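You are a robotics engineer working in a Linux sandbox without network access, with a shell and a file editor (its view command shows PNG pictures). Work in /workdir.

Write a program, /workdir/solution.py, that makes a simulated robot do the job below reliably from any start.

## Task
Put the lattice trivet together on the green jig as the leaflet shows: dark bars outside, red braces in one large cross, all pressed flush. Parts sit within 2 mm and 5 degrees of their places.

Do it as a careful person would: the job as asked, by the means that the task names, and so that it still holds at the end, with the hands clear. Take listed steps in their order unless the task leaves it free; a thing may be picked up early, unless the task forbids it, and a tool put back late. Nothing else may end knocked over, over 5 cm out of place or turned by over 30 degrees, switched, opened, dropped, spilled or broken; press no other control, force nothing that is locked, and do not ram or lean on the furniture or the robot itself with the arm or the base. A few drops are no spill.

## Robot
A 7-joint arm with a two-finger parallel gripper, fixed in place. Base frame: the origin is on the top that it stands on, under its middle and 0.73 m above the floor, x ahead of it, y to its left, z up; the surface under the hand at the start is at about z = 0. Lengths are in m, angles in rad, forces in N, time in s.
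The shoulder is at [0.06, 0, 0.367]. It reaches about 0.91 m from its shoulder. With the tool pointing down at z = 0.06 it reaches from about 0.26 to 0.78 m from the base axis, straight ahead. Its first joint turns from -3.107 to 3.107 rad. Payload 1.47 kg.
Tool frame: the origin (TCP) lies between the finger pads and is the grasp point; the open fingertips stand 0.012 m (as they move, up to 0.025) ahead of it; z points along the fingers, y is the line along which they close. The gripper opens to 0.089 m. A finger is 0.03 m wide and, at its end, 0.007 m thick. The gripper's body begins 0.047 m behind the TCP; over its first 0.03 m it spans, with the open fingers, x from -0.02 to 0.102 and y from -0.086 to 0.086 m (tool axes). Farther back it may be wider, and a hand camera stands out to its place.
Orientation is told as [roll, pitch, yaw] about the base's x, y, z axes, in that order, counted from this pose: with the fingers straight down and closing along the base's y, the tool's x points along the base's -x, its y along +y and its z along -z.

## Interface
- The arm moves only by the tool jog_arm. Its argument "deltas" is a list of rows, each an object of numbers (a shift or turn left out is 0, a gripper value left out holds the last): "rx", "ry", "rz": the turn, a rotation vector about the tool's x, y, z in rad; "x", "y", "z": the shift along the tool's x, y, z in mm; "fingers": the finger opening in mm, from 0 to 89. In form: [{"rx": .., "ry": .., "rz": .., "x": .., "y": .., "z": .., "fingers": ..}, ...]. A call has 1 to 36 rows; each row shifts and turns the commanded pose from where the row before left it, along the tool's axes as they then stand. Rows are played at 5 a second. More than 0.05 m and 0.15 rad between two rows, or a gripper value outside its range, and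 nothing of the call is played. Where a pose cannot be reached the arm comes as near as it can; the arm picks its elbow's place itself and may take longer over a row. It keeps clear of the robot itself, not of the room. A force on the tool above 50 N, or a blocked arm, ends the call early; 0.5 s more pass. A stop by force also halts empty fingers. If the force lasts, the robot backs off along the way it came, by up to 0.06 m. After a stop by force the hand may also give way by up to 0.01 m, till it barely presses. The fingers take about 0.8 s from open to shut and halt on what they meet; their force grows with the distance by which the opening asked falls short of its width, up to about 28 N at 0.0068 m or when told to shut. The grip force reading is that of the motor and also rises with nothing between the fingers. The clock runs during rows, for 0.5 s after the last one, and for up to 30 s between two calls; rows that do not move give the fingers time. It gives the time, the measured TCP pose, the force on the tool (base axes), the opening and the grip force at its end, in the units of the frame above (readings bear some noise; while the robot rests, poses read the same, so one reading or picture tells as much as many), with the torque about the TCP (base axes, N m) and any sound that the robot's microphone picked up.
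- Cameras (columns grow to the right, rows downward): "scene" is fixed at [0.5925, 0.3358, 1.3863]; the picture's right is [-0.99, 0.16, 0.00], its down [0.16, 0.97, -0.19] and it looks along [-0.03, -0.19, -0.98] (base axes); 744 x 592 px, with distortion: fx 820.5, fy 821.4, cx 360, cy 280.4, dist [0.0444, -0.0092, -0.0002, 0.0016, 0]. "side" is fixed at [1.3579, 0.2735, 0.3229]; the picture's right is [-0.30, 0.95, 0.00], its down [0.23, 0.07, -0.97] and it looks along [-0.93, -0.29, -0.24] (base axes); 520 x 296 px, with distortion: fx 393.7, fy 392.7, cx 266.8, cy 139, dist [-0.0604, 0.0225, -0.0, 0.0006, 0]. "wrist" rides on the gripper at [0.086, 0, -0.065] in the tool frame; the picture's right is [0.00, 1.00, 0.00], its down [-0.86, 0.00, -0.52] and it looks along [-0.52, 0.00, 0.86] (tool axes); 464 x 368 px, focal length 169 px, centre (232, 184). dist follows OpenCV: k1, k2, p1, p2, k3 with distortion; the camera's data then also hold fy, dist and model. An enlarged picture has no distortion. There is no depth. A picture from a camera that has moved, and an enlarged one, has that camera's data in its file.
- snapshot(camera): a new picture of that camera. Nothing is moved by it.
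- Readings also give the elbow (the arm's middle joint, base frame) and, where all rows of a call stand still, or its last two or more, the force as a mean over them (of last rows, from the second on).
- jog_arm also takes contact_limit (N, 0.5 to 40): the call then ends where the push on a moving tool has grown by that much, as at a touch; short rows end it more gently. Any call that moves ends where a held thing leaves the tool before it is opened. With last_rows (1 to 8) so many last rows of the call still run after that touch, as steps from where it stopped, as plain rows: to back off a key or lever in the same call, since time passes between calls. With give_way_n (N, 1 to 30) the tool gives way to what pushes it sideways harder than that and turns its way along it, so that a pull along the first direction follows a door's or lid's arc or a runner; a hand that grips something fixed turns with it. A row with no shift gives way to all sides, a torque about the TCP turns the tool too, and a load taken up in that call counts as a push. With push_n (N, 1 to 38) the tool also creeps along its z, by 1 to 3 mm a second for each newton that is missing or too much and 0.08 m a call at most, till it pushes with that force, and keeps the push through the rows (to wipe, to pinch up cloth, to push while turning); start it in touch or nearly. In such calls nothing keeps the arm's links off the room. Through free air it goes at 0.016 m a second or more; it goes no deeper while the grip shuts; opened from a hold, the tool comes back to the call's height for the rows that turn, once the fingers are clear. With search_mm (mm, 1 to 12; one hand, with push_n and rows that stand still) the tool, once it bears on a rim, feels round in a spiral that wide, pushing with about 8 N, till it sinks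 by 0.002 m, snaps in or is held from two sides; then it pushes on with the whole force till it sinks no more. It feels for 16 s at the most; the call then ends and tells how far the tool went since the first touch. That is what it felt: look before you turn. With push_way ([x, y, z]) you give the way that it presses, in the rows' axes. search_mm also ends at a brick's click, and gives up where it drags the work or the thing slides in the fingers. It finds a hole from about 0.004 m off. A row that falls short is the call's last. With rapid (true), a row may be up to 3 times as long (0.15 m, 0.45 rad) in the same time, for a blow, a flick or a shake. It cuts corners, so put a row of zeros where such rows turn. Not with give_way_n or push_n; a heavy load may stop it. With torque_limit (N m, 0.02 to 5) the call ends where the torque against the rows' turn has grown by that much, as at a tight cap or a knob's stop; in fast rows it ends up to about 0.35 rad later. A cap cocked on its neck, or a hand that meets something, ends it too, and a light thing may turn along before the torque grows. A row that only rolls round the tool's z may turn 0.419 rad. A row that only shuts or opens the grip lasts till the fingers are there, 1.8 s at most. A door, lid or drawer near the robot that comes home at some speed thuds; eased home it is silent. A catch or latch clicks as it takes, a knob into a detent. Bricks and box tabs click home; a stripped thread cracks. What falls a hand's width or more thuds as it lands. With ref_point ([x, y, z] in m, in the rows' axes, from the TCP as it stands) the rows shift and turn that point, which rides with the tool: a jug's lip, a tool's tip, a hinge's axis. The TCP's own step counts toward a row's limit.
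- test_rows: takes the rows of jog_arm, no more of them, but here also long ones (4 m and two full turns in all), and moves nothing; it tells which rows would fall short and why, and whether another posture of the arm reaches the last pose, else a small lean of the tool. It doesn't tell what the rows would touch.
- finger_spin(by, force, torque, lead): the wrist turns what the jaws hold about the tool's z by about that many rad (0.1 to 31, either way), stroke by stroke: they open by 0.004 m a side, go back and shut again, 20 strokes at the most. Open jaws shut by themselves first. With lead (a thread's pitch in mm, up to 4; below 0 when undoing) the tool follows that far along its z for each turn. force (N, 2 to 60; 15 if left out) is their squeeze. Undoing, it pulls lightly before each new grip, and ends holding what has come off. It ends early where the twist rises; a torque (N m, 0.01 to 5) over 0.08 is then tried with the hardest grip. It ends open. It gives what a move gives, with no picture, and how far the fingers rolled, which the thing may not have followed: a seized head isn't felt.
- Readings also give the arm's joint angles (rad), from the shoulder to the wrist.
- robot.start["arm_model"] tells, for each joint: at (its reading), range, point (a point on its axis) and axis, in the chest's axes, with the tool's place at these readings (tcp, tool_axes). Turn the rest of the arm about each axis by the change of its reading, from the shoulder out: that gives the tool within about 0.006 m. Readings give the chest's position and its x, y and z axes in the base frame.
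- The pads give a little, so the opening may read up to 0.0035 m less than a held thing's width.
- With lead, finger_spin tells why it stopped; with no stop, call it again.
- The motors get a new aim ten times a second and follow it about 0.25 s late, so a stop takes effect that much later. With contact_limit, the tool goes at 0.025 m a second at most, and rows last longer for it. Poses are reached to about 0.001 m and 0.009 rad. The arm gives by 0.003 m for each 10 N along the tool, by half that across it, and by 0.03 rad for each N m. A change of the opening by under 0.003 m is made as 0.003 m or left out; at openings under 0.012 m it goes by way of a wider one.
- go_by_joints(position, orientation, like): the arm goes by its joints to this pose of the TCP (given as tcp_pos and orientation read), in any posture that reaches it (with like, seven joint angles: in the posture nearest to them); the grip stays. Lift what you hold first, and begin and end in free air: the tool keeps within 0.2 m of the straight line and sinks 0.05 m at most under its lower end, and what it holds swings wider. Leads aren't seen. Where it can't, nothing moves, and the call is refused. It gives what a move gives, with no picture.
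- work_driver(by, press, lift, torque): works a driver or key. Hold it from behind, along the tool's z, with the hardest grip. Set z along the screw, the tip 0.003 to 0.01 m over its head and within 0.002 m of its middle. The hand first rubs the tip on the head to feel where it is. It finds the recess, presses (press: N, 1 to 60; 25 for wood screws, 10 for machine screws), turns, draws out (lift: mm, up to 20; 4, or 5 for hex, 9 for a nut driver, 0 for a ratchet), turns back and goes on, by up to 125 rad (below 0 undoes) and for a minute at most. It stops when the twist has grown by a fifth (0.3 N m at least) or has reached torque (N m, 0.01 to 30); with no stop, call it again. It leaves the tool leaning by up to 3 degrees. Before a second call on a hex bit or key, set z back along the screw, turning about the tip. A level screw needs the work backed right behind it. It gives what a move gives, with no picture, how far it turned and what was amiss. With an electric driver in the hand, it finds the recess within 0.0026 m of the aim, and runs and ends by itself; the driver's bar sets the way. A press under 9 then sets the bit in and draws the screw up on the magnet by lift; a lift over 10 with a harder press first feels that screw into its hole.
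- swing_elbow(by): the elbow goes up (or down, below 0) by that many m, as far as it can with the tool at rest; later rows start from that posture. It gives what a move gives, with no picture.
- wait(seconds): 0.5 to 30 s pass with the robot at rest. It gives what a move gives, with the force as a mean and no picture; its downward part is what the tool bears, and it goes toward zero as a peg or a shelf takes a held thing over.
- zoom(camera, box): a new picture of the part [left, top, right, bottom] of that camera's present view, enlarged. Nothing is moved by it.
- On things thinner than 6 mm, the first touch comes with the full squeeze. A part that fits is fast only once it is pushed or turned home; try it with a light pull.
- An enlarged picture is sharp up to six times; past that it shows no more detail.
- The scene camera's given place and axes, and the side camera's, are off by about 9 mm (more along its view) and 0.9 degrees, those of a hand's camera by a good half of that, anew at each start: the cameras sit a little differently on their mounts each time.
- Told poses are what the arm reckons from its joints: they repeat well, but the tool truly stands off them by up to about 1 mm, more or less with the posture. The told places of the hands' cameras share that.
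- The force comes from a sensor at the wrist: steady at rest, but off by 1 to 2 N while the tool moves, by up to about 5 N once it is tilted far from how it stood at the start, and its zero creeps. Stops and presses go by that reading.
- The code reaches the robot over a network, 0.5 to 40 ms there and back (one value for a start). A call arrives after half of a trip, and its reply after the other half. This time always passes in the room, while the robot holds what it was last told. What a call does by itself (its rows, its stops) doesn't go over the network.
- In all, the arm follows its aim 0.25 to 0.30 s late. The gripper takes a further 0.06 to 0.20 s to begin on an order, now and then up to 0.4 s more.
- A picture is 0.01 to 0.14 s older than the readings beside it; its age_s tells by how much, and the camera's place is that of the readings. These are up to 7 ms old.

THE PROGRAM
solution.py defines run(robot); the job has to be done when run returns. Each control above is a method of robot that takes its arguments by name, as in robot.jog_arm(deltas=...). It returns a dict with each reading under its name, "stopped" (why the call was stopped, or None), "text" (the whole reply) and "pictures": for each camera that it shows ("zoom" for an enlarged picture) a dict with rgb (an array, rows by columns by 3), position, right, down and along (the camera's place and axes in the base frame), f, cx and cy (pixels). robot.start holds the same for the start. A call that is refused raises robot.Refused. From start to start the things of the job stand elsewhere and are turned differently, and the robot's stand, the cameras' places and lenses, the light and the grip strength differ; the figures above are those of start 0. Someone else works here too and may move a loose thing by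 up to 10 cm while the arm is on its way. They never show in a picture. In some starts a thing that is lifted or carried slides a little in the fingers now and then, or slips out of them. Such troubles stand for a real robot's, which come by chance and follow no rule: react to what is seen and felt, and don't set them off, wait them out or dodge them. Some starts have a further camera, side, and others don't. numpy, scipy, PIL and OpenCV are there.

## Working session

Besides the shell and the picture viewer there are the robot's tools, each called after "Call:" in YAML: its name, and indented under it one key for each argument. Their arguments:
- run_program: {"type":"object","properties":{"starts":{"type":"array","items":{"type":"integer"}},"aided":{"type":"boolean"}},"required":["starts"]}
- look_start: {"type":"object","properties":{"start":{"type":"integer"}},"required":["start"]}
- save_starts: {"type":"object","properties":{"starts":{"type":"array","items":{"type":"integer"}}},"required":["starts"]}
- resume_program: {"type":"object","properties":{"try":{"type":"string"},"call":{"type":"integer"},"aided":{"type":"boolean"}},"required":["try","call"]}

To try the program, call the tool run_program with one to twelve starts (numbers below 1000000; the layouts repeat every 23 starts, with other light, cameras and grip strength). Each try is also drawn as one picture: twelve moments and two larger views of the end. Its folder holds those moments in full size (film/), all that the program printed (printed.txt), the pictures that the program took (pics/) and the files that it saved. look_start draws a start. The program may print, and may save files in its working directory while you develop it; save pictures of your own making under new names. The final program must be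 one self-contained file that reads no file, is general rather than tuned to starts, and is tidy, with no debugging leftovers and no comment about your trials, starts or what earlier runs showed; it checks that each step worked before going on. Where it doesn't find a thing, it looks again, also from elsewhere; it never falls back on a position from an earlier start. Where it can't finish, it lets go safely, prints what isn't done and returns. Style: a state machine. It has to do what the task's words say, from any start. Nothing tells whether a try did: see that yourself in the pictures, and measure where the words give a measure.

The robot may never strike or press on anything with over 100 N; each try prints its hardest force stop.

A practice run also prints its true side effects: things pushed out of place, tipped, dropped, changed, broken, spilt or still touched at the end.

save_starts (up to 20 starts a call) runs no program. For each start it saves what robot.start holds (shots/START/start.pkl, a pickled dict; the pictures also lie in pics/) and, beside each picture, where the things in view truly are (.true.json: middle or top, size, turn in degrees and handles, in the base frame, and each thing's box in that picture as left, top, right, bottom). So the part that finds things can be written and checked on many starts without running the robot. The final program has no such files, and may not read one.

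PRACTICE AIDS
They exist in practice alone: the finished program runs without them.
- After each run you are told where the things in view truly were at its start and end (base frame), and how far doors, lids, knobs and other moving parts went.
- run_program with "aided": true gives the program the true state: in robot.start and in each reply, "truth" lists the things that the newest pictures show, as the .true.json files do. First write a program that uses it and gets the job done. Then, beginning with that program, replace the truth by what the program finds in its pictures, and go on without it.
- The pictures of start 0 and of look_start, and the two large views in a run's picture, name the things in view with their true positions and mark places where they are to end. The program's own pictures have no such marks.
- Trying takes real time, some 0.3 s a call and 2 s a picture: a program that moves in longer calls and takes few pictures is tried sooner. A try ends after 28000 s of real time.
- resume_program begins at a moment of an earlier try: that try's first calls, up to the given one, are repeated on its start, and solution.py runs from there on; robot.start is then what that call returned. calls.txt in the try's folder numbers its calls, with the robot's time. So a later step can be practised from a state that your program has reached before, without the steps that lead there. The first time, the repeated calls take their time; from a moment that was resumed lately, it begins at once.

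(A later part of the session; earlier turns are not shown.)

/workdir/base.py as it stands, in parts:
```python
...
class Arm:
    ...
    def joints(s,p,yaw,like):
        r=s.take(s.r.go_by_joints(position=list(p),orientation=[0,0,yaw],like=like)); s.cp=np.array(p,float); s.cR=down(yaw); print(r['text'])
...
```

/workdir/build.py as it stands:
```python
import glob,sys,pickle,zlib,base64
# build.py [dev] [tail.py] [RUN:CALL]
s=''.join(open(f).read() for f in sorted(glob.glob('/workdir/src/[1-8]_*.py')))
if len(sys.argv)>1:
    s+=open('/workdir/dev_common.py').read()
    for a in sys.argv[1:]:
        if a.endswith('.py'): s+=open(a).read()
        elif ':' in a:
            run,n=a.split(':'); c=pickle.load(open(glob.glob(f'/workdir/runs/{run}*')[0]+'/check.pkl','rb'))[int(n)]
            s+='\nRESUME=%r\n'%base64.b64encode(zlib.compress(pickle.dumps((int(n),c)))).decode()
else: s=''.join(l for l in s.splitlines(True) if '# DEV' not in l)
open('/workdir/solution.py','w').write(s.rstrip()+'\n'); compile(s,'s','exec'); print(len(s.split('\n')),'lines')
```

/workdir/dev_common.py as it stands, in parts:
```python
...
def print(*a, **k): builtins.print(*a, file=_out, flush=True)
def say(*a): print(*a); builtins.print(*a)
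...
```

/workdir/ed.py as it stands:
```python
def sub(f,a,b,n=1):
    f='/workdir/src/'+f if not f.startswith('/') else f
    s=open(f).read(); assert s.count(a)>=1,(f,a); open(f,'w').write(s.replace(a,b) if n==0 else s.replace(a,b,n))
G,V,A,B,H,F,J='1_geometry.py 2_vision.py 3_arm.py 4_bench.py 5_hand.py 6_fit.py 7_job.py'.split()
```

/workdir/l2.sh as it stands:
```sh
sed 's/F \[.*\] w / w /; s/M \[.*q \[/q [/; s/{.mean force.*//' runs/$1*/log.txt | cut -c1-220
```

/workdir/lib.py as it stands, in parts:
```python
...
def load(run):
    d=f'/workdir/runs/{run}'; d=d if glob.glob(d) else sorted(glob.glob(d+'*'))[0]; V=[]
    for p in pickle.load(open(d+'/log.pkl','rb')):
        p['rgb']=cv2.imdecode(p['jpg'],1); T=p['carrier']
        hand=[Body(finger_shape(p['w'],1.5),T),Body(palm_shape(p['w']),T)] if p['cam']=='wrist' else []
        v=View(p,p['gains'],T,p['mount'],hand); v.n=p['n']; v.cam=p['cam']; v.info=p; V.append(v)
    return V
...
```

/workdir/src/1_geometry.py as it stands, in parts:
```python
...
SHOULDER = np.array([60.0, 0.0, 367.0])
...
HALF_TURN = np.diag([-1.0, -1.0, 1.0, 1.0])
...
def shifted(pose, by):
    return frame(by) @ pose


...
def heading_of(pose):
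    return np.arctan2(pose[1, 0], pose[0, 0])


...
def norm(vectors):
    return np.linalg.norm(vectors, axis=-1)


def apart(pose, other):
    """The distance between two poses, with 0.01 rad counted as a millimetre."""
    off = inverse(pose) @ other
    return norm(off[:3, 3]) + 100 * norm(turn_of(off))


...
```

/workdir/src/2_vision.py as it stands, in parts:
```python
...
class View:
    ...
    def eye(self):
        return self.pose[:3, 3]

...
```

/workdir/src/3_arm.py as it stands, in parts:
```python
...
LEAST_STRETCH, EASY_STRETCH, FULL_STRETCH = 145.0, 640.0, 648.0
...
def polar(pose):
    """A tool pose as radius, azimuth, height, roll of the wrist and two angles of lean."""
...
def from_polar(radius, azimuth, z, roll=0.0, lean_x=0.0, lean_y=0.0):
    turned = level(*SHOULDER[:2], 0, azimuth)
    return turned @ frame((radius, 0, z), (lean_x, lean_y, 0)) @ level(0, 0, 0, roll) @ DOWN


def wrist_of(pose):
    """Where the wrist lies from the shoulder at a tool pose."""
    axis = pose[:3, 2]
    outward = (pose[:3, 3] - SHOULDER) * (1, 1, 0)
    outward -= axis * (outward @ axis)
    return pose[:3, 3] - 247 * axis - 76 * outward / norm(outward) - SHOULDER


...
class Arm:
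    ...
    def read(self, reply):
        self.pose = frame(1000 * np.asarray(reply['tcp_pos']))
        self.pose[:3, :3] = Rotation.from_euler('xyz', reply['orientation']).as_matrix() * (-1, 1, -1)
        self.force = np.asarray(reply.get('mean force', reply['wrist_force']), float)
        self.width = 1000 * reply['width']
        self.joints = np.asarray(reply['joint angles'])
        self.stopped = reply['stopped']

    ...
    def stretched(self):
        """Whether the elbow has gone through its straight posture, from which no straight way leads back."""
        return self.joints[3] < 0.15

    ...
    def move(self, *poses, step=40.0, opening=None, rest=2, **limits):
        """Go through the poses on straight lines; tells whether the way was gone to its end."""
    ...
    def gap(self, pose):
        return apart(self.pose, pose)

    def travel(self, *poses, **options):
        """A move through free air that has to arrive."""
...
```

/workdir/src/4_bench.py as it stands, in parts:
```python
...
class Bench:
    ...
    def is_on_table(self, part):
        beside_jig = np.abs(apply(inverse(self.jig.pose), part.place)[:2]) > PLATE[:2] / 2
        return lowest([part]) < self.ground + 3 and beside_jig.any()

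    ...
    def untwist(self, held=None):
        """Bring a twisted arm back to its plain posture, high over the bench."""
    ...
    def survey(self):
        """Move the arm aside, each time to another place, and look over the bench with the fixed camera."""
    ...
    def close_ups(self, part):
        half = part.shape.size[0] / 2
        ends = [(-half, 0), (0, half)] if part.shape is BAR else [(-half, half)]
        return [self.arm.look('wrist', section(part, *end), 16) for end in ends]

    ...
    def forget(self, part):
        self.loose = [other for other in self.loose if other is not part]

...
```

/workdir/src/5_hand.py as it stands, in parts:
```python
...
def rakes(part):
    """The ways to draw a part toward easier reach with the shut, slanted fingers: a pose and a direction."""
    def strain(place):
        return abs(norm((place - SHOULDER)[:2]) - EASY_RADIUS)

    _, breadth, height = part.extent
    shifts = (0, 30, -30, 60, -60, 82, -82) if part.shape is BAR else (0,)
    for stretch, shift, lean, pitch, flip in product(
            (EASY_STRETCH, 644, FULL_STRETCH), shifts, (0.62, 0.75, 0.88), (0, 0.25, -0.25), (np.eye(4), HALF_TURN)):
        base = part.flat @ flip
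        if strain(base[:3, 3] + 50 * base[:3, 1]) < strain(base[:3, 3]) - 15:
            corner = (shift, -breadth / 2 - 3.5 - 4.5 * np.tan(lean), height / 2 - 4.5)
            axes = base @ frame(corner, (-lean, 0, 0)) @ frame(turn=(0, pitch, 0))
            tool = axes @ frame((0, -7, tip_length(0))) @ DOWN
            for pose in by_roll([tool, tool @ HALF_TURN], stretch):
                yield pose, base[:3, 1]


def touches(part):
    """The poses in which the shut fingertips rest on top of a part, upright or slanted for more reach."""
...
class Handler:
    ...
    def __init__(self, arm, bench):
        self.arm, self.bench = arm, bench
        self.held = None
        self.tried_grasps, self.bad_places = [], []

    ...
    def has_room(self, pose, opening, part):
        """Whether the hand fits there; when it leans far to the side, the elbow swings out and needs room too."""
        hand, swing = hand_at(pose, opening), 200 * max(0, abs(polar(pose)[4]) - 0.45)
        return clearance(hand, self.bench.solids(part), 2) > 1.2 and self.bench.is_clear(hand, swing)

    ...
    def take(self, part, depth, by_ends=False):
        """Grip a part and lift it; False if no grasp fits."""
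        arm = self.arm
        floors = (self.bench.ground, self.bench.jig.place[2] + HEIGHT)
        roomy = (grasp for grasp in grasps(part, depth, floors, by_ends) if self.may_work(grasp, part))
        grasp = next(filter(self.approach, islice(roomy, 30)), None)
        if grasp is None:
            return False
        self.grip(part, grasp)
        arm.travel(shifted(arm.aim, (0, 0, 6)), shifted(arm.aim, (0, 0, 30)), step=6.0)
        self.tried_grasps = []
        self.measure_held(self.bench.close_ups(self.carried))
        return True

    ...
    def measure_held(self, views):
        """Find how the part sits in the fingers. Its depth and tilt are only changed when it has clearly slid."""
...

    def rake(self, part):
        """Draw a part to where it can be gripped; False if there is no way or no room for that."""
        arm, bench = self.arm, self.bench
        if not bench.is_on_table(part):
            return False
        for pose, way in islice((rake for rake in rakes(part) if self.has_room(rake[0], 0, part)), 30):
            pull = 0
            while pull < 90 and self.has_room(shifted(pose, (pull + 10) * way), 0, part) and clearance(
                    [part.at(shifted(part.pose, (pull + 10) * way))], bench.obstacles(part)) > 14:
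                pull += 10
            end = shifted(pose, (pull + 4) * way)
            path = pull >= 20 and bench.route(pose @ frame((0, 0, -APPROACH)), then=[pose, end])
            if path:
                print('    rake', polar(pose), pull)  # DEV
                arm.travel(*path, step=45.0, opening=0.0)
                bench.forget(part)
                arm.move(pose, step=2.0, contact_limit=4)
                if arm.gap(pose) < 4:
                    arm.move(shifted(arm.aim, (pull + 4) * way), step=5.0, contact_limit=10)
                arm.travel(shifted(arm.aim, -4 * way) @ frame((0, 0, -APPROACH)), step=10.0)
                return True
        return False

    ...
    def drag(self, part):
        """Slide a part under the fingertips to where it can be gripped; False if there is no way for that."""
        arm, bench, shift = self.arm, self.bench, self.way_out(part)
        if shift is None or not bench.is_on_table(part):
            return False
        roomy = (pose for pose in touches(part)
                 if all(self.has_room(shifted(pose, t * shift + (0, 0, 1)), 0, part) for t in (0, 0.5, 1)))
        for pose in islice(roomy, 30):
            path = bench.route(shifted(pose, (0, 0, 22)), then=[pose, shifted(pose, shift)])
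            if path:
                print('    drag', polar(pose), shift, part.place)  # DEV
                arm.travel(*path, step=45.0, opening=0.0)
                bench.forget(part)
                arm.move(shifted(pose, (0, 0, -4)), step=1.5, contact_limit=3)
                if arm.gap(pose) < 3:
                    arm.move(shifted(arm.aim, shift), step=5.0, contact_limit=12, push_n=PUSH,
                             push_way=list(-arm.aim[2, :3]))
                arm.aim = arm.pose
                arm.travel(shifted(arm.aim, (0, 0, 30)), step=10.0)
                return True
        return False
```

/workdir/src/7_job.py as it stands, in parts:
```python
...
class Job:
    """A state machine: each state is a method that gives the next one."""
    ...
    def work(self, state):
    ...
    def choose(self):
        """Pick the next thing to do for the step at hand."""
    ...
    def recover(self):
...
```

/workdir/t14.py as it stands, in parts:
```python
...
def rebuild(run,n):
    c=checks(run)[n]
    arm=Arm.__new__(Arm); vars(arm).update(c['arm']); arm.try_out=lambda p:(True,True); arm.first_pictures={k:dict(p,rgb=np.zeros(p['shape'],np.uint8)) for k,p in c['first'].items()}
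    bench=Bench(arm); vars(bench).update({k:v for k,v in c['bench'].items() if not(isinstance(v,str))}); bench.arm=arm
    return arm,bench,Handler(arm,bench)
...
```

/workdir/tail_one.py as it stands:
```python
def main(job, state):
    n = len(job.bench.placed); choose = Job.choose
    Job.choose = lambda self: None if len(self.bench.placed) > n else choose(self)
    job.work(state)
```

```bash
cd /workdir && grep -h -A5 "    rake" runs/02[38]*/log.txt runs/03[26]*/log.txt | grep -v "test\|^--\|STATE" | sed 's/M \[.*q \[/q [/; s/{.mean force.*//; s/  */ /g; s/q \[.*\] t//' | cut -c1-170; ./l2.sh 037 | grep -A2 "    rake" | grep "limit" | cut -c1-90 | tail -5;  grep "#416\|#415" runs/037*/log.txt | cut -c1-200
```

```text
 rake [820.09 -0.221 34.912 -1.007 0.151 -0.645] 90
 #530 jog n21 [ 860.5 -180.5 56.8] F [0.2, 0.7, 0.3] w 0.0  766.0 
 #531 jog n13 {'contact_limit': 4} [ 861.7 -180.4 37.5] F [0.3, 0.4, 1.2] w 0.0  769.4 stopped in row 13: touch 
 #532 jog n21 {'contact_limit': 10} [ 776.1 -218.5 38.1] F [0.3, 0.6, 0.4] w 0.0  774.1 
 #533 jog n6 [ 782.2 -216.4 68. ] F [0.3, 0.7, 0.4] w 0.0  775.9 
 rake [809.842 -0.231 28.79 -0.999 0.157 -0.643] 90
 #545 jog n12 [ 847.9 -185.5 50.9] F [0.3, 0.3, 0.5] w 0.0  788.7 
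 #546 jog n13 {'contact_limit': 4} [ 849.1 -185.8 31.5] F [-0.3, 1.3, 4.0] w 0.0  791.8 
 #547 jog n21 {'contact_limit': 10} [ 763.1 -223.5 31.3] F [1.7, 1.0, 4.3] w 0.0  796.6 
 #548 jog n6 [ 767.1 -221.6 59.2] F [0.4, 0.4, 0.6] w 0.0  798.3 
 rake [833.675 -0.502 32.895 -1.502 0.061 -0.878] 60
 #278 jog n23 [ 790.4 -400.4 54.5] F [0.6, 0.2, -0.2] w 0.0  378.3 
 #279 jog n13 {'contact_limit': 4} [ 792.9 -401.5 37.6] F [0.4, 0.3, 0.5] w 0.0  381.4 stopped in row 13: touch 
 #280 jog n6 [ 798.2 -403.4 67. ] F [0.4, 0.3, -0.4] w 0.0  383.1 
 rake [832.423 -0.466 33.073 -1.538 0.029 -0.88 ] 60
 #293 jog n24 [ 803.5 -374. 55.3] F [0.3, 0.1, -0.3] w 0.0  401.6 
 #294 jog n13 {'contact_limit': 4} [ 805.1 -375.2 36. ] F [0.5, 0.2, 2.4] w 0.0  404.7 
 #295 jog n15 {'contact_limit': 10} [ 746.8 -347.5 34.2] F [0.5, 0.5, 0.0] w 0.0  408.3 
 #296 jog n6 [ 751.5 -350.6 64.1] F [0.5, 0.3, -0.5] w 0.0  410.0 
 rake [805.126 -1.007 28.747 -1.174 0.042 -0.661] 90
 #468 jog n12 [ 489.5 -680.6 50.2] F [-0.6, 0.4, 0.3] w 0.0  683.8 
 #469 jog n14 {'contact_limit': 4} [ 490. -680.7 31. ] F [-0.1, 1.3, 3.6] w 0.0  687.2 
 #470 jog n21 {'contact_limit': 10} [ 409.6 -632.6 31. ] F [0.8, 0.1, 4.2] w 0.0  691.9 
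 #471 jog n6 [ 414. -635.3 59.4] F [0.0, 0.1, 0.5] w 0.0  693.7 
 rake [809.404 -0.483 28.21 -1.065 0.113 -0.653] 90
 #1009 jog n12 [ 777.2 -375.6 49.8] F [0.3, 0.1, -1.4] w 0.0  1499.3 
 #1010 jog n14 {'contact_limit': 4} [ 778.1 -375.7 30.8] F [0.1, 0.0, 1.6] w 0.0  1502.7 
 #1011 jog n21 {'contact_limit': 10} [ 684.2 -384.7 30.5] F [1.2, -0.1, 2.2] w 0.0  1507.5 
 #1012 jog n6 [ 689.4 -384.2 58.8] F [0.4, -0.3, -1.3] w 0.0  1509.2 
 rake [716.737 -0.049 35.457 -0.362 0.58 -0.22 ] 20
 #81 jog n22 [775.7 -36.3 57.1] F [0.4, -0.3, 0.5] w 0.0  92.8 
 #82 jog n13 {'contact_limit': 4} [776.4 -36.5 35.5] F [0.0, 0.2, 0.5] w 0.0  96.0 
 #83 jog n7 {'contact_limit': 10} [766.6 -58.6 36. ] F [-0.1, 0.3, 0.6] w 0.0  98.0 
 #84 jog n6 [768.3 -52.7 65.5] F [-0.3, -0.1, 0.2] w 0.0  99.7 
 rake [833.393 -0.502 32.789 -1.486 0.074 -0.877] 60
 #244 jog n27 [ 790.7 -400.2 55.4] F [-0.2, -1.2, 0.2] w 0.0  327.0 
 #245 jog n13 {'contact_limit': 4} [ 791.7 -400.9 36.5] F [0.3, -1.4, 2.7] w 0.0  330.1 
 #246 jog n6 [ 796.6 -402.5 63.2] F [-0.1, -1.3, 0.1] w 0.0  331.9 
 rake [832.603 -0.502 32.816 -1.485 0.075 -0.877] 60
 #259 jog n23 [ 790.9 -400. 56.2] F [-0.3, -1.4, 0.1] w 0.0  348.1 
 #260 jog n13 {'contact_limit': 4} [ 791.5 -401.2 36.1] F [0.1, -2.4, 2.8] w 0.0  351.2 
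 #261 jog n15 {'contact_limit': 10} [ 732.8 -374.6 34.7] F [0.2, -1.4, 0.4] w 0.0  354.8 
 #262 jog n6 [ 738.6 -377.8 64.4] F [0.1, -1.4, 0.0] w 0.0  356.5 
 rake [813.058 -1.02 28.514 -1.027 0.138 -0.648] 90
 #524 jog n33 [ 485. -693.4 50.8] F [0.1, 0.4, 0.4] w 0.0  772.9 
 #525 jog n13 {'contact_limit': 4} [ 485.6 -693.8 31. ] F [0.5, 1.1, 2.7] w 0.0  776.0 
 #526 jog n21 {'contact_limit': 10} [ 398.8 -656.5 31. ] F [1.6, 0.1, 4.7] w 0.0  780.8 
 #527 jog n6 [ 404.1 -658.5 59.2] F [0.6, 0.9, 0.1] w 0.0  782.6 
 rake [640.408 -2.095 61.621 1.511 -0.334 -0.584] 90
 #234 jog n22 [-260.3 -555.1 84.8] F [-0.1, -0.5, 1.0] w 0.0  312.3 
 #235 jog n13 {'contact_limit': 4} [-259.6 -555.1 62.7] F [0.2, -0.7, 1.1] w 0.0  315.5 
 #236 jog n21 {'contact_limit': 10} [-200.8 -482.3 63. ] F [0.1, -0.6, 0.9] w 0.0  320.3 
 #237 jog n6 [-204.8 -486.5 93. ] F [-0.1, -0.7, 0.8] w 0.0  322.1 
 rake [820.114 -0.22 35.37 -1.001 0.155 -0.644] 90
 #578 jog n12 [ 860.3 -179.1 57.3] F [1.5, 0.3, 0.3] w 0.0  832.6 
 #579 jog n13 {'contact_limit': 4} [ 861.4 -178.9 38. ] F [0.6, 1.4, 3.0] w 0.0  835.8 
 #580 jog n21 {'contact_limit': 10} [ 775. -217.1 35.9] F [1.2, 0.8, 0.8] w 0.0  840.6 
 #581 jog n6 [ 780.6 -215.8 65.7] F [1.5, 0.9, 0.1] w 0.0  842.4 
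 rake [766.384 -0.285 29.814 -0.843 0.413 -0.463] 90
 #593 jog n11 [ 794.9 -214.5 52. ] F [1.1, 1.1, -0.5] w 0.0  855.6 
 #594 jog n13 {'contact_limit': 4} [ 795.9 -214.8 31.3] F [0.9, 1.2, 2.1] w 0.0  858.8 
 #595 jog n21 {'contact_limit': 10} [ 709.8 -255.5 31.1] F [2.3, 0.7, 2.5] w 0.0  863.6 
 #596 jog n6 [ 715.4 -252.9 59.9] F [1.4, 0.9, -0.9] w 0.0  865.4 
   #864 jog n19 {'contact_limit': 4} [152.1 123.1  32.4]  w 0.0 q [-0.4  0.8  0.7  2.6 -0.
   #926 jog n19 {'contact_limit': 4} [150.2 122.3  32.5]  w 0.0 q [ 0.4  0.5  0.1  2.6  0.
   #941 jog n19 {'contact_limit': 4} [150.  123.3  32.6]  w 0.0 q [-0.5  0.8  0.8  2.6 -0.
   #1001 jog n19 {'contact_limit': 4} [149.8 122.5  32.5]  w 0.0 q [ 0.   0.6  0.4  2.6  0
   #1019 jog n20 {'contact_limit': 4} [149.3 122.4  32.5]  w 0.0 q [ 0.4  0.5  0.1  2.6  0
   #415 jog n19  [178.1 125.2  49.5] F [0.5, -0.5, 0.0] w 0.0 M [0.04, 0.03, -0.09] q [ 0.4  0.5  0.   2.6  0.3  1.  -1.5] t 572.1  {'mean force': [0.35, -0.56, -0.22]}
   #416 jog n19 {'contact_limit': 4} [156.6 123.6  32.4] F [-0.2, -0.7, 1.2] w 0.0 M [0.03, 0.0, -0.08] q [ 0.5  0.5  0.   2.6  0.4  0.9 -1.5] t 575.8 stopped in row 16: touch 
```

```bash
cd /workdir && python3 - <<'E'
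from ed import *
sub(H,"""    for stretch, shift, lean, pitch, flip in product(
            (EASY_STRETCH, 644, FULL_STRETCH), shifts, (0.62, 0.75, 0.88), (0, 0.25, -0.25), (np.eye(4), HALF_TURN)):
""","""    for stretch, gap, shift, lean, pitch, flip in product((EASY_STRETCH, 644, FULL_STRETCH), (10, 3.5), shifts,
                                                          (0.62, 0.75, 0.88), (0, 0.25, -0.25), (np.eye(4), HALF_TURN)):
""")
sub(H,"corner = (shift, -breadth / 2 - 3.5 - 4.5 * np.tan(lean), height / 2 - 4.5)","corner = (shift, -breadth / 2 - gap - 4.5 * np.tan(lean), height / 2 - 4.5)")
sub(H,"self.tried_grasps, self.bad_places = [], []","self.tried_grasps, self.tried_pulls, self.bad_places = [], [], []")
sub(H,"""        self.tried_grasps = []
        self.measure_held(self.bench.close_ups(self.carried))""","""        self.tried_grasps, self.tried_pulls = [], []
        self.measure_held(self.bench.close_ups(self.carried))""")
sub(H,"""        for pose, way in islice((rake for rake in rakes(part) if self.has_room(rake[0], 0, part)), 30):
""","""        roomy = ((pose, way) for pose, way in rakes(part) if self.is_new(pose) and self.has_room(pose, 0, part))
        for pose, way in islice(roomy, 30):
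""")
sub(H,"""                arm.travel(*path, step=45.0, opening=0.0)
                bench.forget(part)
                arm.move(pose, step=2.0, contact_limit=4)
                if arm.gap(pose) < 4:
""","""                self.begin_pull(part, path, pose)
                arm.move(pose, step=2.0, contact_limit=4)
                if arm.gap(pose) < 8:
""")
sub(H,"""                arm.travel(*path, step=45.0, opening=0.0)
                bench.forget(part)
                arm.move(shifted(pose, (0, 0, -4))""","""                self.begin_pull(part, path, pose)
                arm.move(shifted(pose, (0, 0, -4))""")
sub(H,"""        roomy = (pose for pose in touches(part)
                 if all(""","""        roomy = (pose for pose in touches(part) if self.is_new(pose)
                 and all(""")
sub(H,"""    def rake(self, part):""","""    def is_new(self, pull):
        return all(apart(pull, pose) > 10 for pose in self.tried_pulls)

    def begin_pull(self, part, path, pose):
        self.tried_pulls.append(pose)
        self.arm.travel(*path, step=45.0, opening=0.0)
        self.bench.forget(part)

    def rake(self, part):""")
E
python3 build.py dev tail_one.py 036_start69:406
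```

```text
2012 lines
```

Call:
resume_program:
  try: "036_start69"
  call: 406

```text
start 69: the program ran to its end; ended at 696 s after 85 calls; force stops 0; side effects: none; picture: runs/038_start69/film.png
truly, at the start (base frame, m): 
truly, at the end (base frame, m): 
placed 6 real 110 cpu 8 calls 491 pics 31 t 696
```

```bash
cd /workdir && ./l2.sh 038 | grep -v "#" | cut -c1-150 | head -60; ./l2.sh 038 | grep -A4 "    rake" | cut -c1-150; python3 build.py dev tail_one.py 036_start79:458
```

```text
STATE survey 5
STATE <lambda> 5
CHECKPOINT 413
STATE roll_over 5
STATE take 5
    rake [152.628   0.921  28.379   0.747   0.645   0.598] 90
STATE find_again 5
STATE survey 5
STATE <lambda> 5
CHECKPOINT 424
STATE inspect 5
    id dark [247.  130.6   5.9] [0.235 0.029 0.115 0.202]
STATE <lambda> 5
CHECKPOINT 429
STATE roll_over 5
STATE take 5
    grasp [229.593   0.621  29.395   1.037   0.      0.   ] 28 [ 3.    -0.009 23.493]
    refit dark 0.99 0.012 1.0 [-0.08  -0.594  0.202]
    held same  0.98 0.97 -0.35 ends 1.0 [-2.801 -0.158 23.339] d [-0.049 -0.158 -0.358] [ 0.131 -0.009 -0.376]
STATE set_down 5
    held same  0.97 0.96 -0.33 ends 1.0 [-2.797 -0.239 23.314] d [ 0.246 -0.099 -0.382] [0.093 0.419 0.09 ]
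    down -0.1171362376167373
STATE <lambda> 5
CHECKPOINT 448
STATE roll_over 5
    grasp [570.057   0.419  31.924  -1.585  -1.17    0.017] 45 [-0.     8.094 25.699]
    refit dark 0.98 0.109 1.0 [ 0.257  0.327 -0.275]
    touch [ 0.491 -0.22  -0.249] True
    rolled 0.8967187809852692 0.3673059507378973 [ 0.     0.308 -0.951 10.58 ] True
STATE <lambda> 5
CHECKPOINT 461
STATE inspect 5
    refit red 0.91 0.019 1.0 [0.133 0.532 0.511]
    refit light 0.95 0.007 1.0 [-0.376  1.31   0.421]
    id dark [589.7 212.7   6.1] [0.147 0.259 0.027 0.359]
STATE <lambda> 5
CHECKPOINT 466
STATE take 5
    grasp [574.061   0.382  33.66    0.017   0.      0.   ] 24 [ 3.    -0.008 25.423]
    refit dark 1.0 0.001 1.0 [ 0.109 -0.359  0.043]
    held same  1.0 1.0 0.8 ends 1.0 [-3.255 -0.221 26.004] d [ 0.288 -0.221  0.196] [-0.055 -6.157 -0.739]
STATE insert 5
    held same  0.93 0.93 0.28 ends 1.0 [-3.337 -0.166 25.735] d [ 0.007  0.053 -0.071] [ 0.003 -3.613  1.125]
    lattice 0.89 [0.311 0.351 0.113] [ 0.005 -0.133  1.332]
    err [  0.343   0.649 -19.248] [ 1.897  1.009 -0.777] release 0.0
    above -0.3504015404951204 [0.262 1.318] [-0.041 -0.007]
STATE press 5
    proud 12 -0.0005743840911378584
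    refit dark 0.88 0.002 1.0 [ 0.263 -0.384 -0.128]
STATE <lambda> 6
placed 6 real 110 cpu 8 calls 491 pics 31 t 696
    rake [152.628   0.921  28.379   0.747   0.645   0.598] 90
   #415 jog n19  [177.8 125.2  49.7]  w 0.0 q [ 0.4  0.5  0.   2.6  0.3  1.  -1.5] t 572.3  
   #416 jog n19 {'contact_limit': 4} [155.5 123.7  32.4]  w 0.0 q [ 0.5  0.5  0.1  2.6  0.4  0.9 -1.5] t 576.1 stopped in row 16: touch 
   #417 jog n21 {'contact_limit': 10} [251.1 132.8  32.2]  w 0.0 q [ 0.4  0.6 -0.   2.3  0.3  1.1 -1.5] t 580.9  
   #418 jog n6  [272.7 133.7  52.9]  w 0.0 q [ 0.4  0.6 -0.   2.2  0.2  1.2 -1.5] t 582.7  
2012 lines
```

Call:
resume_program:
  try: "036_start79"
  call: 458

```text
start 79: the program ran to its end; ended at 805 s after 91 calls; force stops 0; side effects: none; picture: runs/039_start79/film.png
truly, at the start (base frame, m): 
truly, at the end (base frame, m): 
placed 14 real 169 cpu 7 calls 549 pics 27 t 805
```

```bash
cd /workdir && ./l2.sh 039 | grep -v "#" | cut -c1-150 | head -30; ./l2.sh 039 | grep -A4 "    rake" | cut -c1-150; python3 - <<'E'
import pickle,glob
print(list(pickle.load(open(glob.glob('/workdir/runs/036_start79')[0]+'/check.pkl','rb'))))
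E
cat > tail_stuck.py <<'E'
def main(job, state):
    job.arm.robot.n = 655
    job.arm.read(job.arm.robot.wait(seconds=0.5)); job.arm.aim = job.arm.pose
    n = [0]; choose = Job.choose
    def ch(self):
        n[0] += 1
        return None if n[0] > 7 else choose(self)
    Job.choose = ch
    job.work(job.recover)
E
```

```text
STATE survey 13
STATE <lambda> 13
CHECKPOINT 465
STATE take 13
    rake [830.023  -0.46   33.482   1.559  -0.01   -0.75 ] 90
STATE find_again 13
STATE survey 13
STATE <lambda> 13
CHECKPOINT 476
STATE inspect 13
    id red [ 760.1 -346.     4.3] [0.136 0.013 0.175 0.059 0.178 0.074]
STATE <lambda> 13
CHECKPOINT 480
STATE roll_over 13
STATE take 13
    rake [793.754  -0.459  28.593   1.564  -0.004  -0.62 ] 90
STATE find_again 13
STATE survey 13
STATE <lambda> 13
CHECKPOINT 491
STATE inspect 13
    id red [ 691.6 -312.3    4.4] [0.147 0.013 0.184 0.063 0.178 0.075]
STATE <lambda> 13
CHECKPOINT 495
STATE roll_over 13
STATE take 13
    grasp [704.639  -0.459  28.429  -1.567  -0.      0.   ] 28 [-0.    -0.006 23.993]
    refit red 1.0 0.001 1.0 [-0.66   0.325  0.025]
    held same  0.75 0.97 0.03 ends 1.0 [ 0.249  0.019 23.371] d [ 0.263  0.019 -0.467] [ -0.104 -17.716   0.131]
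STATE set_down 13
    rake [830.023  -0.46   33.482   1.559  -0.01   -0.75 ] 90
   #467 jog n31  [ 783.  -358.    58.4]  w 0.0 q [-0.4  1.3 -0.   1.1  0.1 -0.  -1.7] t 662.4  
   #468 jog n20 {'contact_limit': 4} [ 804.5 -368.6   36.1]  w 0.0 q [-0.4  1.5 -0.1  0.7  0.2  0.1 -1.7] t 667.0  
   #469 jog n21 {'contact_limit': 10} [ 719.9 -325.5   34.3]  w 0.0 q [-0.5  1.2  0.   1.5  0.2 -0.3 -1.8] t 671.7  
   #470 jog n6  [ 703.  -316.9   59.2]  w 0.0 q [-0.5  1.1  0.1  1.7  0.2 -0.3 -1.8] t 673.4  
--
    rake [793.754  -0.459  28.593   1.564  -0.004  -0.62 ] 90
   #482 jog n10  [ 753.2 -342.9   56.5]  w 0.0 q [-0.3  1.2 -0.2  1.2  0.6  0.1 -2. ] t 686.1  
   #483 jog n20 {'contact_limit': 4} [ 771.1 -351.7   28.9]  w 0.0 q [-0.3  1.4 -0.2  1.   0.5  0.2 -1.9] t 690.6  
   #484 jog n21 {'contact_limit': 10} [ 688.2 -309.5   31.7]  w 0.0 q [-0.4  1.1  0.1  1.6  0.5 -0.2 -2.1] t 695.4  
   #485 jog n6  [ 673.2 -302.4   56.6]  w 0.0 q [-0.5  1.   0.1  1.7  0.5 -0.2 -2.1] t 697.1  
[33, 38, 43, 71, 76, 107, 112, 117, 145, 150, 155, 173, 198, 223, 233, 259, 284, 311, 315, 319, 340, 344, 348, 369, 390, 411, 415, 433, 454, 458, 473, 477, 492, 496, 510, 514, 525, 529, 540, 544, 555, 559, 570, 574, 585, 589, 600, 604, 615, 619, 630, 634, 645, 649]
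```

```bash
cd /workdir && python3 build.py dev tail_stuck.py 036_start79:649
```

```text
2017 lines
```

Call:
resume_program:
  try: "036_start79"
  call: 654

```text
start 79: the program ran to its end; ended at 1087 s after 68 calls; force stops 0; side effects: none; picture: runs/040_start79/film.png
truly, at the start (base frame, m): 
truly, at the end (base frame, m): dark lattice bar middle [0.4, -0.376, 0.02], turned 180.0 degrees; dark lattice bar middle [0.322, -0.298, 0.02], turned -90.0 degrees; pale lattice bar middle [0.4, -0.324, 0.02], turned 180.0 degrees; pale lattice bar middle [0.374, -0.298, 0.02], turned -90.0 degrees; pale lattice bar middle [0.4, -0.272, 0.02], turned 0.0 degrees; pale lattice bar middle [0.426, -0.298, 0.02], turned -90.0 degrees; dark lattice bar middle [0.4, -0.22, 0.02], turned 180.0 degrees; dark lattice bar middle [0.478, -0.298, 0.02], turned -90.0 degrees; corner brace middle [0.452, -0.35, 0.02], turned 135.0 degrees; corner brace middle [0.452, -0.247, 0.02], turned 45.0 degrees; corner brace middle [0.347, -0.246, 0.02], turned -46.0 degrees; corner brace middle [0.801, -0.368, 0.005], turned -116.0 degrees; notched centre brace middle [0.4, -0.298, 0.02], turned 45.0 degrees; notched centre brace middle [0.4, -0.298, 0.02], turned 135.0 degrees
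placed 13 real 87 cpu 6 calls 722 pics 26 t 1087
```

```bash
cd /workdir && ./l2.sh 040 | cut -c1-190 | head -64
```

```text
   #650 wai n0 {'seconds': 0.5} [ 725.2 -347.6   45.6]  w 0.0 q [-0.5  1.2  0.1  1.5 -0.1 -0.4 -1.6] t 974.1  
   #656 wai n0 {'seconds': 0.5} [ 725.2 -347.6   45.6]  w 0.0 q [-0.5  1.2  0.1  1.5 -0.1 -0.4 -1.6] t 975.1  
STATE recover 13
   #657 jog n7  [ 725.2 -347.5  109.9]  w 24.0 q [-0.5  1.   0.1  1.6 -0.1 -0.3 -1.6] t 977.1  
   #659 jog n24  [ 330.4 -236.1  349.3]  w 24.0 q [-0.4 -0.4 -0.2  2.4 -0.1  1.2  0.1] t 982.5  
   #660 go_ n0  [ 331.  -237.2  350.6]  w 24.0 q [-0.7 -0.4 -0.   2.4 -0.   1.2  0. ] t 983.5  
STATE survey 13
   #662 jog n10  [ 105.1 -296.8  350.2]  w 24.0 q [-1.1 -0.6 -0.3  2.5 -0.2  1.3  0.2] t 986.0  
STATE ch 13
CHECKPOINT 666
STATE roll_over 13
STATE take 13
STATE make_room 13
    drag [841.139  -0.462  29.934   1.571  -0.     -0.88 ] [-80.667  39.911   0.   ] [ 825.614 -381.476    4.072]
   #668 jog n33  [ 812.5 -375.    51.9]  w 0.0 q [-0.5  1.6  0.   0.7 -0.2 -0.  -1.4] t 994.0  
   #669 jog n20 {'contact_limit': 3} [ 813.5 -375.1   29.9]  w 0.0 q [-0.5  1.7  0.1  0.5 -0.2  0.1 -1.5] t 998.0 stopped in row 17: touch 
   #670 jog n20 {'contact_limit': 12, 'push_n': 4, 'push_way': [np.float64(-1.976609562669185e-16), np.float64(-0.7707388788989694), np.float64(0.6371511441985804)]} [ 733.4 -335.4   19.9]  
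   #671 jog n6  [ 732.2 -334.9   45.6]  w 0.0 q [-0.4  1.2 -0.1  1.5 -0.2 -0.4 -1.3] t 1004.3  
STATE find_again 13
STATE survey 13
   #673 jog n24  [345.4 -93.5 350.8]  w 0.0 q [-0.3 -0.6 -0.   2.5 -0.   1.2  0. ] t 1009.6  
STATE ch 13
CHECKPOINT 677
STATE inspect 13
   #679 jog n19  [ 772.8 -261.   100.9]  w 24.0 q [-0.3  1.1 -0.1  1.   0.1  0.7  1.6] t 1014.6  
    id red [ 812.6 -373.8    4.2] [0.13  0.005 0.169 0.054 0.164 0.069]
STATE ch 13
CHECKPOINT 681
STATE roll_over 13
STATE take 13
STATE make_room 13
    drag [828.956  -0.461  31.719  -1.571   0.     -0.75 ] [-80.982  39.267   0.   ] [ 812.648 -373.846    4.186]
   #683 jog n10  [ 802.2 -368.6   53.7]  w 0.0 q [-0.4  1.4 -0.   0.8  0.2  0.1  1.5] t 1018.0  
   #684 jog n20 {'contact_limit': 3} [ 803.  -369.3   30.4]  w 0.0 q [-0.4  1.6 -0.1  0.7  0.2  0.1  1.5] t 1022.4 stopped in row 20: touch 
   #685 jog n21 {'contact_limit': 12, 'push_n': 4, 'push_way': [np.float64(4.841747424127939e-16), np.float64(0.681638760023334), np.float64(0.7316888688738208)]} [ 725.2 -330.3   20.3]  w 0
   #686 jog n5  [ 722.6 -329.5   44.3]  w 0.0 q [-0.5  1.1  0.1  1.5  0.2 -0.3  1.4] t 1028.7  
STATE find_again 13
STATE survey 13
   #688 jog n23  [ 217.8 -253.8  349.6]  w 0.0 q [-0.9 -0.6 -0.1  2.5 -0.   1.2  0.1] t 1033.8  
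STATE ch 13
CHECKPOINT 692
STATE inspect 13
   #694 jog n22  [ 771.3 -260.1  100.1]  w 24.0 q [-0.3  1.1 -0.   1.1 -0.1  0.7  1.7] t 1039.3  
    id red [ 809.9 -372.     4.2] [0.127 0.009 0.172 0.057 0.166 0.072]
STATE ch 13
CHECKPOINT 696
STATE roll_over 13
STATE take 13
STATE make_room 13
    drag [831.526  -0.46   37.151  -0.     -0.     -0.75 ] [-80.728  39.788   0.   ] [ 809.899 -371.997    4.164]
   #698 jog n21  [ 804.5 -369.6   59.7]  w 0.0 q [-0.6  1.5  0.2  0.8 -0.6  0.2  0.4] t 1044.9  
   #699 jog n20 {'contact_limit': 3} [ 805.9 -370.4   37.3]  w 0.0 q [-0.6  1.6  0.2  0.7 -0.5  0.2  0.3] t 1049.1 stopped in row 18: touch 
   #700 jog n21 {'contact_limit': 12, 'push_n': 4, 'push_way': [np.float64(-0.6816387600233341), np.float64(-8.893865967063071e-17), np.float64(0.7316888688738211)]} [ 727.2 -331.    27.4]  
   #701 jog n6  [ 724.9 -329.4   52.1]  w 0.0 q [-0.4  1.1 -0.2  1.5 -0.6 -0.3  0.6] t 1055.6  
STATE find_again 13
STATE survey 13
   #703 jog n24  [356.9  55.2 349.8]  w 0.0 q [-0.4 -0.7  0.4  2.5  0.3  1.3 -0.3] t 1061.2  
STATE ch 13
CHECKPOINT 707
STATE inspect 13
   #709 jog n23  [ 766.5 -253.6  100.4]  w 24.0 q [-0.4  1.1  0.2  1.1 -0.3  0.7  1.8] t 1066.9  
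    id red [ 803.1 -368.5    4.2] [0.129 0.013 0.169 0.061 0.176 0.075]
STATE ch 13
CHECKPOINT 711
```

```bash
cd /workdir && cat > t32.py <<'E'
exec(open('t14.py').read().split("if __name__")[0])
for n in (681,711):
    arm,bench,h=rebuild('040',n)
    part=[p for p in bench.loose if p.colour=='red'][0]; print(part.place,part.known,np.degrees(heading_of(part.pose)),part.quarters,norm((part.place-SHOULDER)[:2]))
    K=list(rakes(part)); print(len(K),'rakes',bench.is_on_table(part))
    FULL_STRETCH=670; K=list(rakes(part)); print(sorted({(round(norm(wrist_of(k)),1),tuple(polar(k)[[0,2,4,5]].round(2))) for k,_ in K})[:4]); FULL_STRETCH=648
    T=list(touches(part)); print(sorted({round(norm(wrist_of(k)),1) for k in T})[:5])
E
python3 t32.py; grep -h "test would" runs/036_start79/log.txt runs/040*/log.txt | head -3 | cut -c1-250; python3 - <<'E'
import pickle,numpy as np
s=pickle.load(open('/workdir/shots/0/start.pkl','rb'))
for j in s['arm_model']['joints'] if 'joints' in s['arm_model'] else s['arm_model'].items(): print(j)
E
```

```text
[ 812.648 -373.846    4.186] True 64.13206344257917 1 840.3805194828442
0 rakes True
[(np.float64(651.2), (np.float64(843.07), np.float64(25.55), np.float64(0.01), np.float64(-0.88))), (np.float64(655.5), (np.float64(844.65), np.float64(27.22), np.float64(0.01), np.float64(-0.75))), (np.float64(656.2), (np.float64(843.62), np.float64(25.07), np.float64(-0.28), np.float64(-0.86))), (np.float64(656.9), (np.float64(843.73), np.float64(25.07), np.float64(0.3), np.float64(-0.85)))]
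[np.float64(630.1), np.float64(630.2), np.float64(630.4), np.float64(630.7), np.float64(632.5)]
[ 803.133 -368.545    4.155] True 64.06165246687925 1 829.5012707149307
12 rakes True
[(np.float64(641.1), (np.float64(832.19), np.float64(25.52), np.float64(0.01), np.float64(-0.88))), (np.float64(645.2), (np.float64(833.77), np.float64(27.19), np.float64(0.01), np.float64(-0.75))), (np.float64(646.2), (np.float64(832.75), np.float64(25.04), np.float64(-0.28), np.float64(-0.86))), (np.float64(646.7), (np.float64(832.84), np.float64(25.04), np.float64(0.3), np.float64(-0.86)))]
[np.float64(620.0), np.float64(620.1), np.float64(620.2), np.float64(620.3), np.float64(620.6)]
   #656 test would fall short: row 1, 2, 3, 4, 5, 6, 7, 8, 9, 10, 11, 12, 13, 14, 15, 16, 17, 18, 19, 20, 21, 22, 23, 24, 25, 26, 27 (row 1: joint 2, 4 at its end (1 is at the shoulder); short by 0.035 m and 0.087
   #657 test would fall short: row 1, 2, 3, 4, 5, 6, 7, 8, 9, 10, 11, 12, 13, 14, 15, 16, 17, 18, 19, 20, 21, 22, 23, 24, 25, 26, 27, 28, 29, 30, 31, 32, 33, 34 (row 1: joint 2, 4 at its end (1 is at the shoulder)
   #659 test would fall short: row 1, 2, 3, 4, 5, 6, 7, 8, 9, 10, 11, 12, 13, 14, 15, 16, 17, 18 (row 1: joint 2, 4 at its end (1 is at the shoulder); short by 0.033 m and 0.087 rad; another posture of the arm rea
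('at', [-0.07662, 0.09966, -0.3002, 2.11307, 0.03752, 0.93305, 2.74313])
('range', [[-3.05433, 3.05433], [-2.02458, 2.05949], [-3.05433, 3.05433], [-0.05236, 3.15905], [-3.05433, 3.05433], [-1.65806, 3.10669], [-3.05433, 3.05433]])
('point', [[0.06, 0.0, 0.0], [0.06, 0.0, 0.0], [0.089, -0.0022, 0.2916], [0.1376, -0.0215, 0.2866], [0.4351, -0.1432, 0.1451], [0.4351, -0.1432, 0.1451], [0.5052, -0.1726, 0.0481]])
('axis', [[0.0, 0.0, 1.0], [0.0765, 0.9971, 0.0], [0.0991, -0.0076, 0.995], [0.3665, 0.9299, -0.0294], [0.7412, -0.3109, -0.5949], [0.3873, 0.9219, 0.0007], [0.0008, 0.0004, -1.0]])
('slides', [False, False, False, False, False, False, False])
('tcp', [0.5053, -0.1726, -0.1017])
('tool_axes', [[-1.0, -0.0008, -0.0008], [-0.0008, 1.0, 0.0004], [0.0008, 0.0004, -1.0]])
```

```bash
cd /workdir && ./l2.sh 040 | cut -c1-190 | tail -12; cat > tail_stuck.py <<'E'
def main(job, state):
    arm = job.arm
    job.survey()
    pose = min((from_polar(r, -0.46, 70, 1.571, 0, -0.88) for r in np.arange(800, 880, 0.5)), key=lambda p: abs(norm(wrist_of(p)) - 645))
    arm.travel(from_polar(700, -0.46, 250, 1.571, 0, -0.88))
    o = Rotation.from_matrix(pose[:3, :3] * (-1, 1, -1)).as_euler('xyz')
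    arm.read(arm.robot.go_by_joints(position=list(pose[:3, 3] / 1000), orientation=list(o), like=[-0.46, 2.0, 0, -0.05, 0, 0.3, -1.57])); arm.aim = arm.pose
    say('stretched', arm.stretched, arm.joints)
    arm.move(shifted(arm.aim, (-20, 10, 0)), step=5.0); say(arm.joints)
    job.recover(); say(arm.joints, arm.pose[:3, 3])
E
python3 build.py dev tail_stuck.py 036_start79:458
```

```text
STATE roll_over 13
STATE take 13
    rake [832.195  -0.46   25.517  -1.563   0.007  -0.88 ] 90
   #713 jog n11  [ 782.4 -357.9   47.5]  w 0.0 q [-0.5  1.4 -0.1  1.1 -0.3 -0.2  1.9] t 1070.4  
   #714 jog n19 {'contact_limit': 4} [ 805.1 -369.4   29.6]  w 0.0 q [-0.5  1.6  0.   0.7 -0.3 -0.1  1.8] t 1074.5 stopped in row 18: touch 
   #715 jog n21 {'contact_limit': 10} [ 720.7 -328.2   28.3]  w 0.0 q [-0.4  1.3 -0.2  1.5 -0.2 -0.5  1.9] t 1079.3  
   #716 jog n6  [ 700.2 -317.9   49.5]  w 0.0 q [-0.3  1.2 -0.2  1.7 -0.2 -0.6  1.9] t 1081.0  
STATE find_again 13
STATE survey 13
   #718 jog n28  [ 105.7 -297.4  349.6]  w 0.0 q [-1.8 -0.6  0.3  2.5  0.2  1.3 -0.2] t 1087.2  
STATE ch 13
placed 13 real 87 cpu 6 calls 722 pics 26 t 1087
2018 lines
```

Call:
resume_program:
  try: "036_start79"
  call: 458

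```text
start 79: the program ran to its end; ended at 676 s after 14 calls; force stops 0; side effects: none; picture: runs/041_start79/film.png
truly, at the start (base frame, m): 
truly, at the end (base frame, m): dark lattice bar middle [0.4, -0.376, 0.02], turned 180.0 degrees; dark lattice bar middle [0.322, -0.298, 0.02], turned -90.0 degrees; pale lattice bar middle [0.4, -0.324, 0.02], turned 180.0 degrees; pale lattice bar middle [0.374, -0.298, 0.02], turned -90.0 degrees; pale lattice bar middle [0.4, -0.272, 0.02], turned 0.0 degrees; pale lattice bar middle [0.426, -0.298, 0.02], turned -90.0 degrees; dark lattice bar middle [0.4, -0.22, 0.02], turned 180.0 degrees; dark lattice bar middle [0.478, -0.298, 0.02], turned -90.0 degrees; corner brace middle [0.452, -0.35, 0.02], turned 135.0 degrees; corner brace middle [0.452, -0.247, 0.02], turned 45.0 degrees; corner brace middle [0.347, -0.246, 0.02], turned -46.0 degrees; corner brace middle [0.803, -0.368, 0.008], turned -117.0 degrees; notched centre brace middle [0.4, -0.298, 0.02], turned 45.0 degrees; notched centre brace middle [0.4, -0.298, 0.02], turned 135.0 degrees
stretched False [-0.466  1.827  0.059  0.176 -0.091  0.258 -1.536]
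[-0.862  1.621  0.901  0.77  -1.843  0.297 -0.672]
[-0.702 -0.386 -0.019  2.354 -0.003  1.171 -0.002] [ 330.8 -237.6  350.3]
placed 13 real 18 cpu 0 calls 472 pics 4 t 676
```

```bash
cd /workdir && python3 - <<'E'
from ed import *
sub(A,"return self.joints[3] < 0.15","return self.joints[3] < 0.3")
sub('/workdir/tail_stuck.py',"- 645))","- 634))")
sub('/workdir/tail_stuck.py',"-0.46, 70, 1.571","-0.46, 45, 1.571")
sub('/workdir/tail_stuck.py',"    arm.move(shifted(arm.aim, (-20, 10, 0)), step=5.0); say(arm.joints)\n","")
E
python3 build.py dev tail_stuck.py 036_start79:458
```

```text
2017 lines
```

Call:
resume_program:
  try: "036_start79"
  call: 458

```text
start 79: the program ran to its end; ended at 671 s after 13 calls; force stops 0; side effects: none; picture: runs/042_start79/film.png
truly, at the start (base frame, m): 
truly, at the end (base frame, m): dark lattice bar middle [0.4, -0.376, 0.02], turned 180.0 degrees; dark lattice bar middle [0.322, -0.298, 0.02], turned -90.0 degrees; pale lattice bar middle [0.4, -0.324, 0.02], turned 180.0 degrees; pale lattice bar middle [0.374, -0.298, 0.02], turned -90.0 degrees; pale lattice bar middle [0.4, -0.272, 0.02], turned 0.0 degrees; pale lattice bar middle [0.426, -0.298, 0.02], turned -90.0 degrees; dark lattice bar middle [0.4, -0.22, 0.02], turned 180.0 degrees; dark lattice bar middle [0.478, -0.298, 0.02], turned -90.0 degrees; corner brace middle [0.452, -0.35, 0.02], turned 135.0 degrees; corner brace middle [0.452, -0.247, 0.02], turned 45.0 degrees; corner brace middle [0.347, -0.246, 0.02], turned -46.0 degrees; corner brace middle [0.803, -0.368, 0.008], turned -117.0 degrees; notched centre brace middle [0.4, -0.298, 0.02], turned 45.0 degrees; notched centre brace middle [0.4, -0.298, 0.02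], turned 135.0 degrees
stretched False [-0.569  1.552  0.099  0.737 -0.749 -0.028 -0.967]
[-0.7   -0.384 -0.017  2.353 -0.007  1.176  0.009] [ 330.7 -237.1  349.9]
placed 13 real 15 cpu 0 calls 471 pics 4 t 670
```

```bash
cd /workdir && python3 - <<'E'
from ed import *
sub('/workdir/tail_stuck.py',"- 634))","- 644))")
sub('/workdir/tail_stuck.py',"-0.46, 45, 1.571","-0.46, 70, 1.571")
sub('/workdir/tail_stuck.py',"    job.recover();","    job.bench.route = lambda *a, **k: None; job.bench.untwist();")
E
python3 build.py dev tail_stuck.py 036_start79:458
```

```text
2017 lines
```

Call:
resume_program:
  try: "036_start79"
  call: 458

```text
start 79: the program ran to its end; ended at 669 s after 11 calls; force stops 0; side effects: none; picture: runs/043_start79/film.png
truly, at the start (base frame, m): 
truly, at the end (base frame, m): dark lattice bar middle [0.4, -0.376, 0.02], turned 180.0 degrees; dark lattice bar middle [0.322, -0.298, 0.02], turned -90.0 degrees; pale lattice bar middle [0.4, -0.324, 0.02], turned 180.0 degrees; pale lattice bar middle [0.374, -0.298, 0.02], turned -90.0 degrees; pale lattice bar middle [0.4, -0.272, 0.02], turned 0.0 degrees; pale lattice bar middle [0.426, -0.298, 0.02], turned -90.0 degrees; dark lattice bar middle [0.4, -0.22, 0.02], turned 180.0 degrees; dark lattice bar middle [0.478, -0.298, 0.02], turned -90.0 degrees; corner brace middle [0.452, -0.35, 0.02], turned 135.0 degrees; corner brace middle [0.452, -0.247, 0.02], turned 45.0 degrees; corner brace middle [0.347, -0.246, 0.02], turned -46.0 degrees; corner brace middle [0.803, -0.368, 0.008], turned -117.0 degrees; notched centre brace middle [0.4, -0.298, 0.02], turned 45.0 degrees; notched centre brace middle [0.4, -0.298, 0.02], turned 135.0 degrees
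stretched True [-0.463  1.836  0.028  0.161 -0.054  0.264 -1.545]
[-0.705 -0.387 -0.014  2.356 -0.005  1.171  0.002] [ 330.2 -237.6  349.7]
placed 13 real 15 cpu 0 calls 469 pics 4 t 669
```

```bash
cd /workdir && python3 build.py && awk 'length>120{print FILENAME": "FNR}' solution.py; python3 build.py dev
```

```text
1910 lines
2006 lines
```

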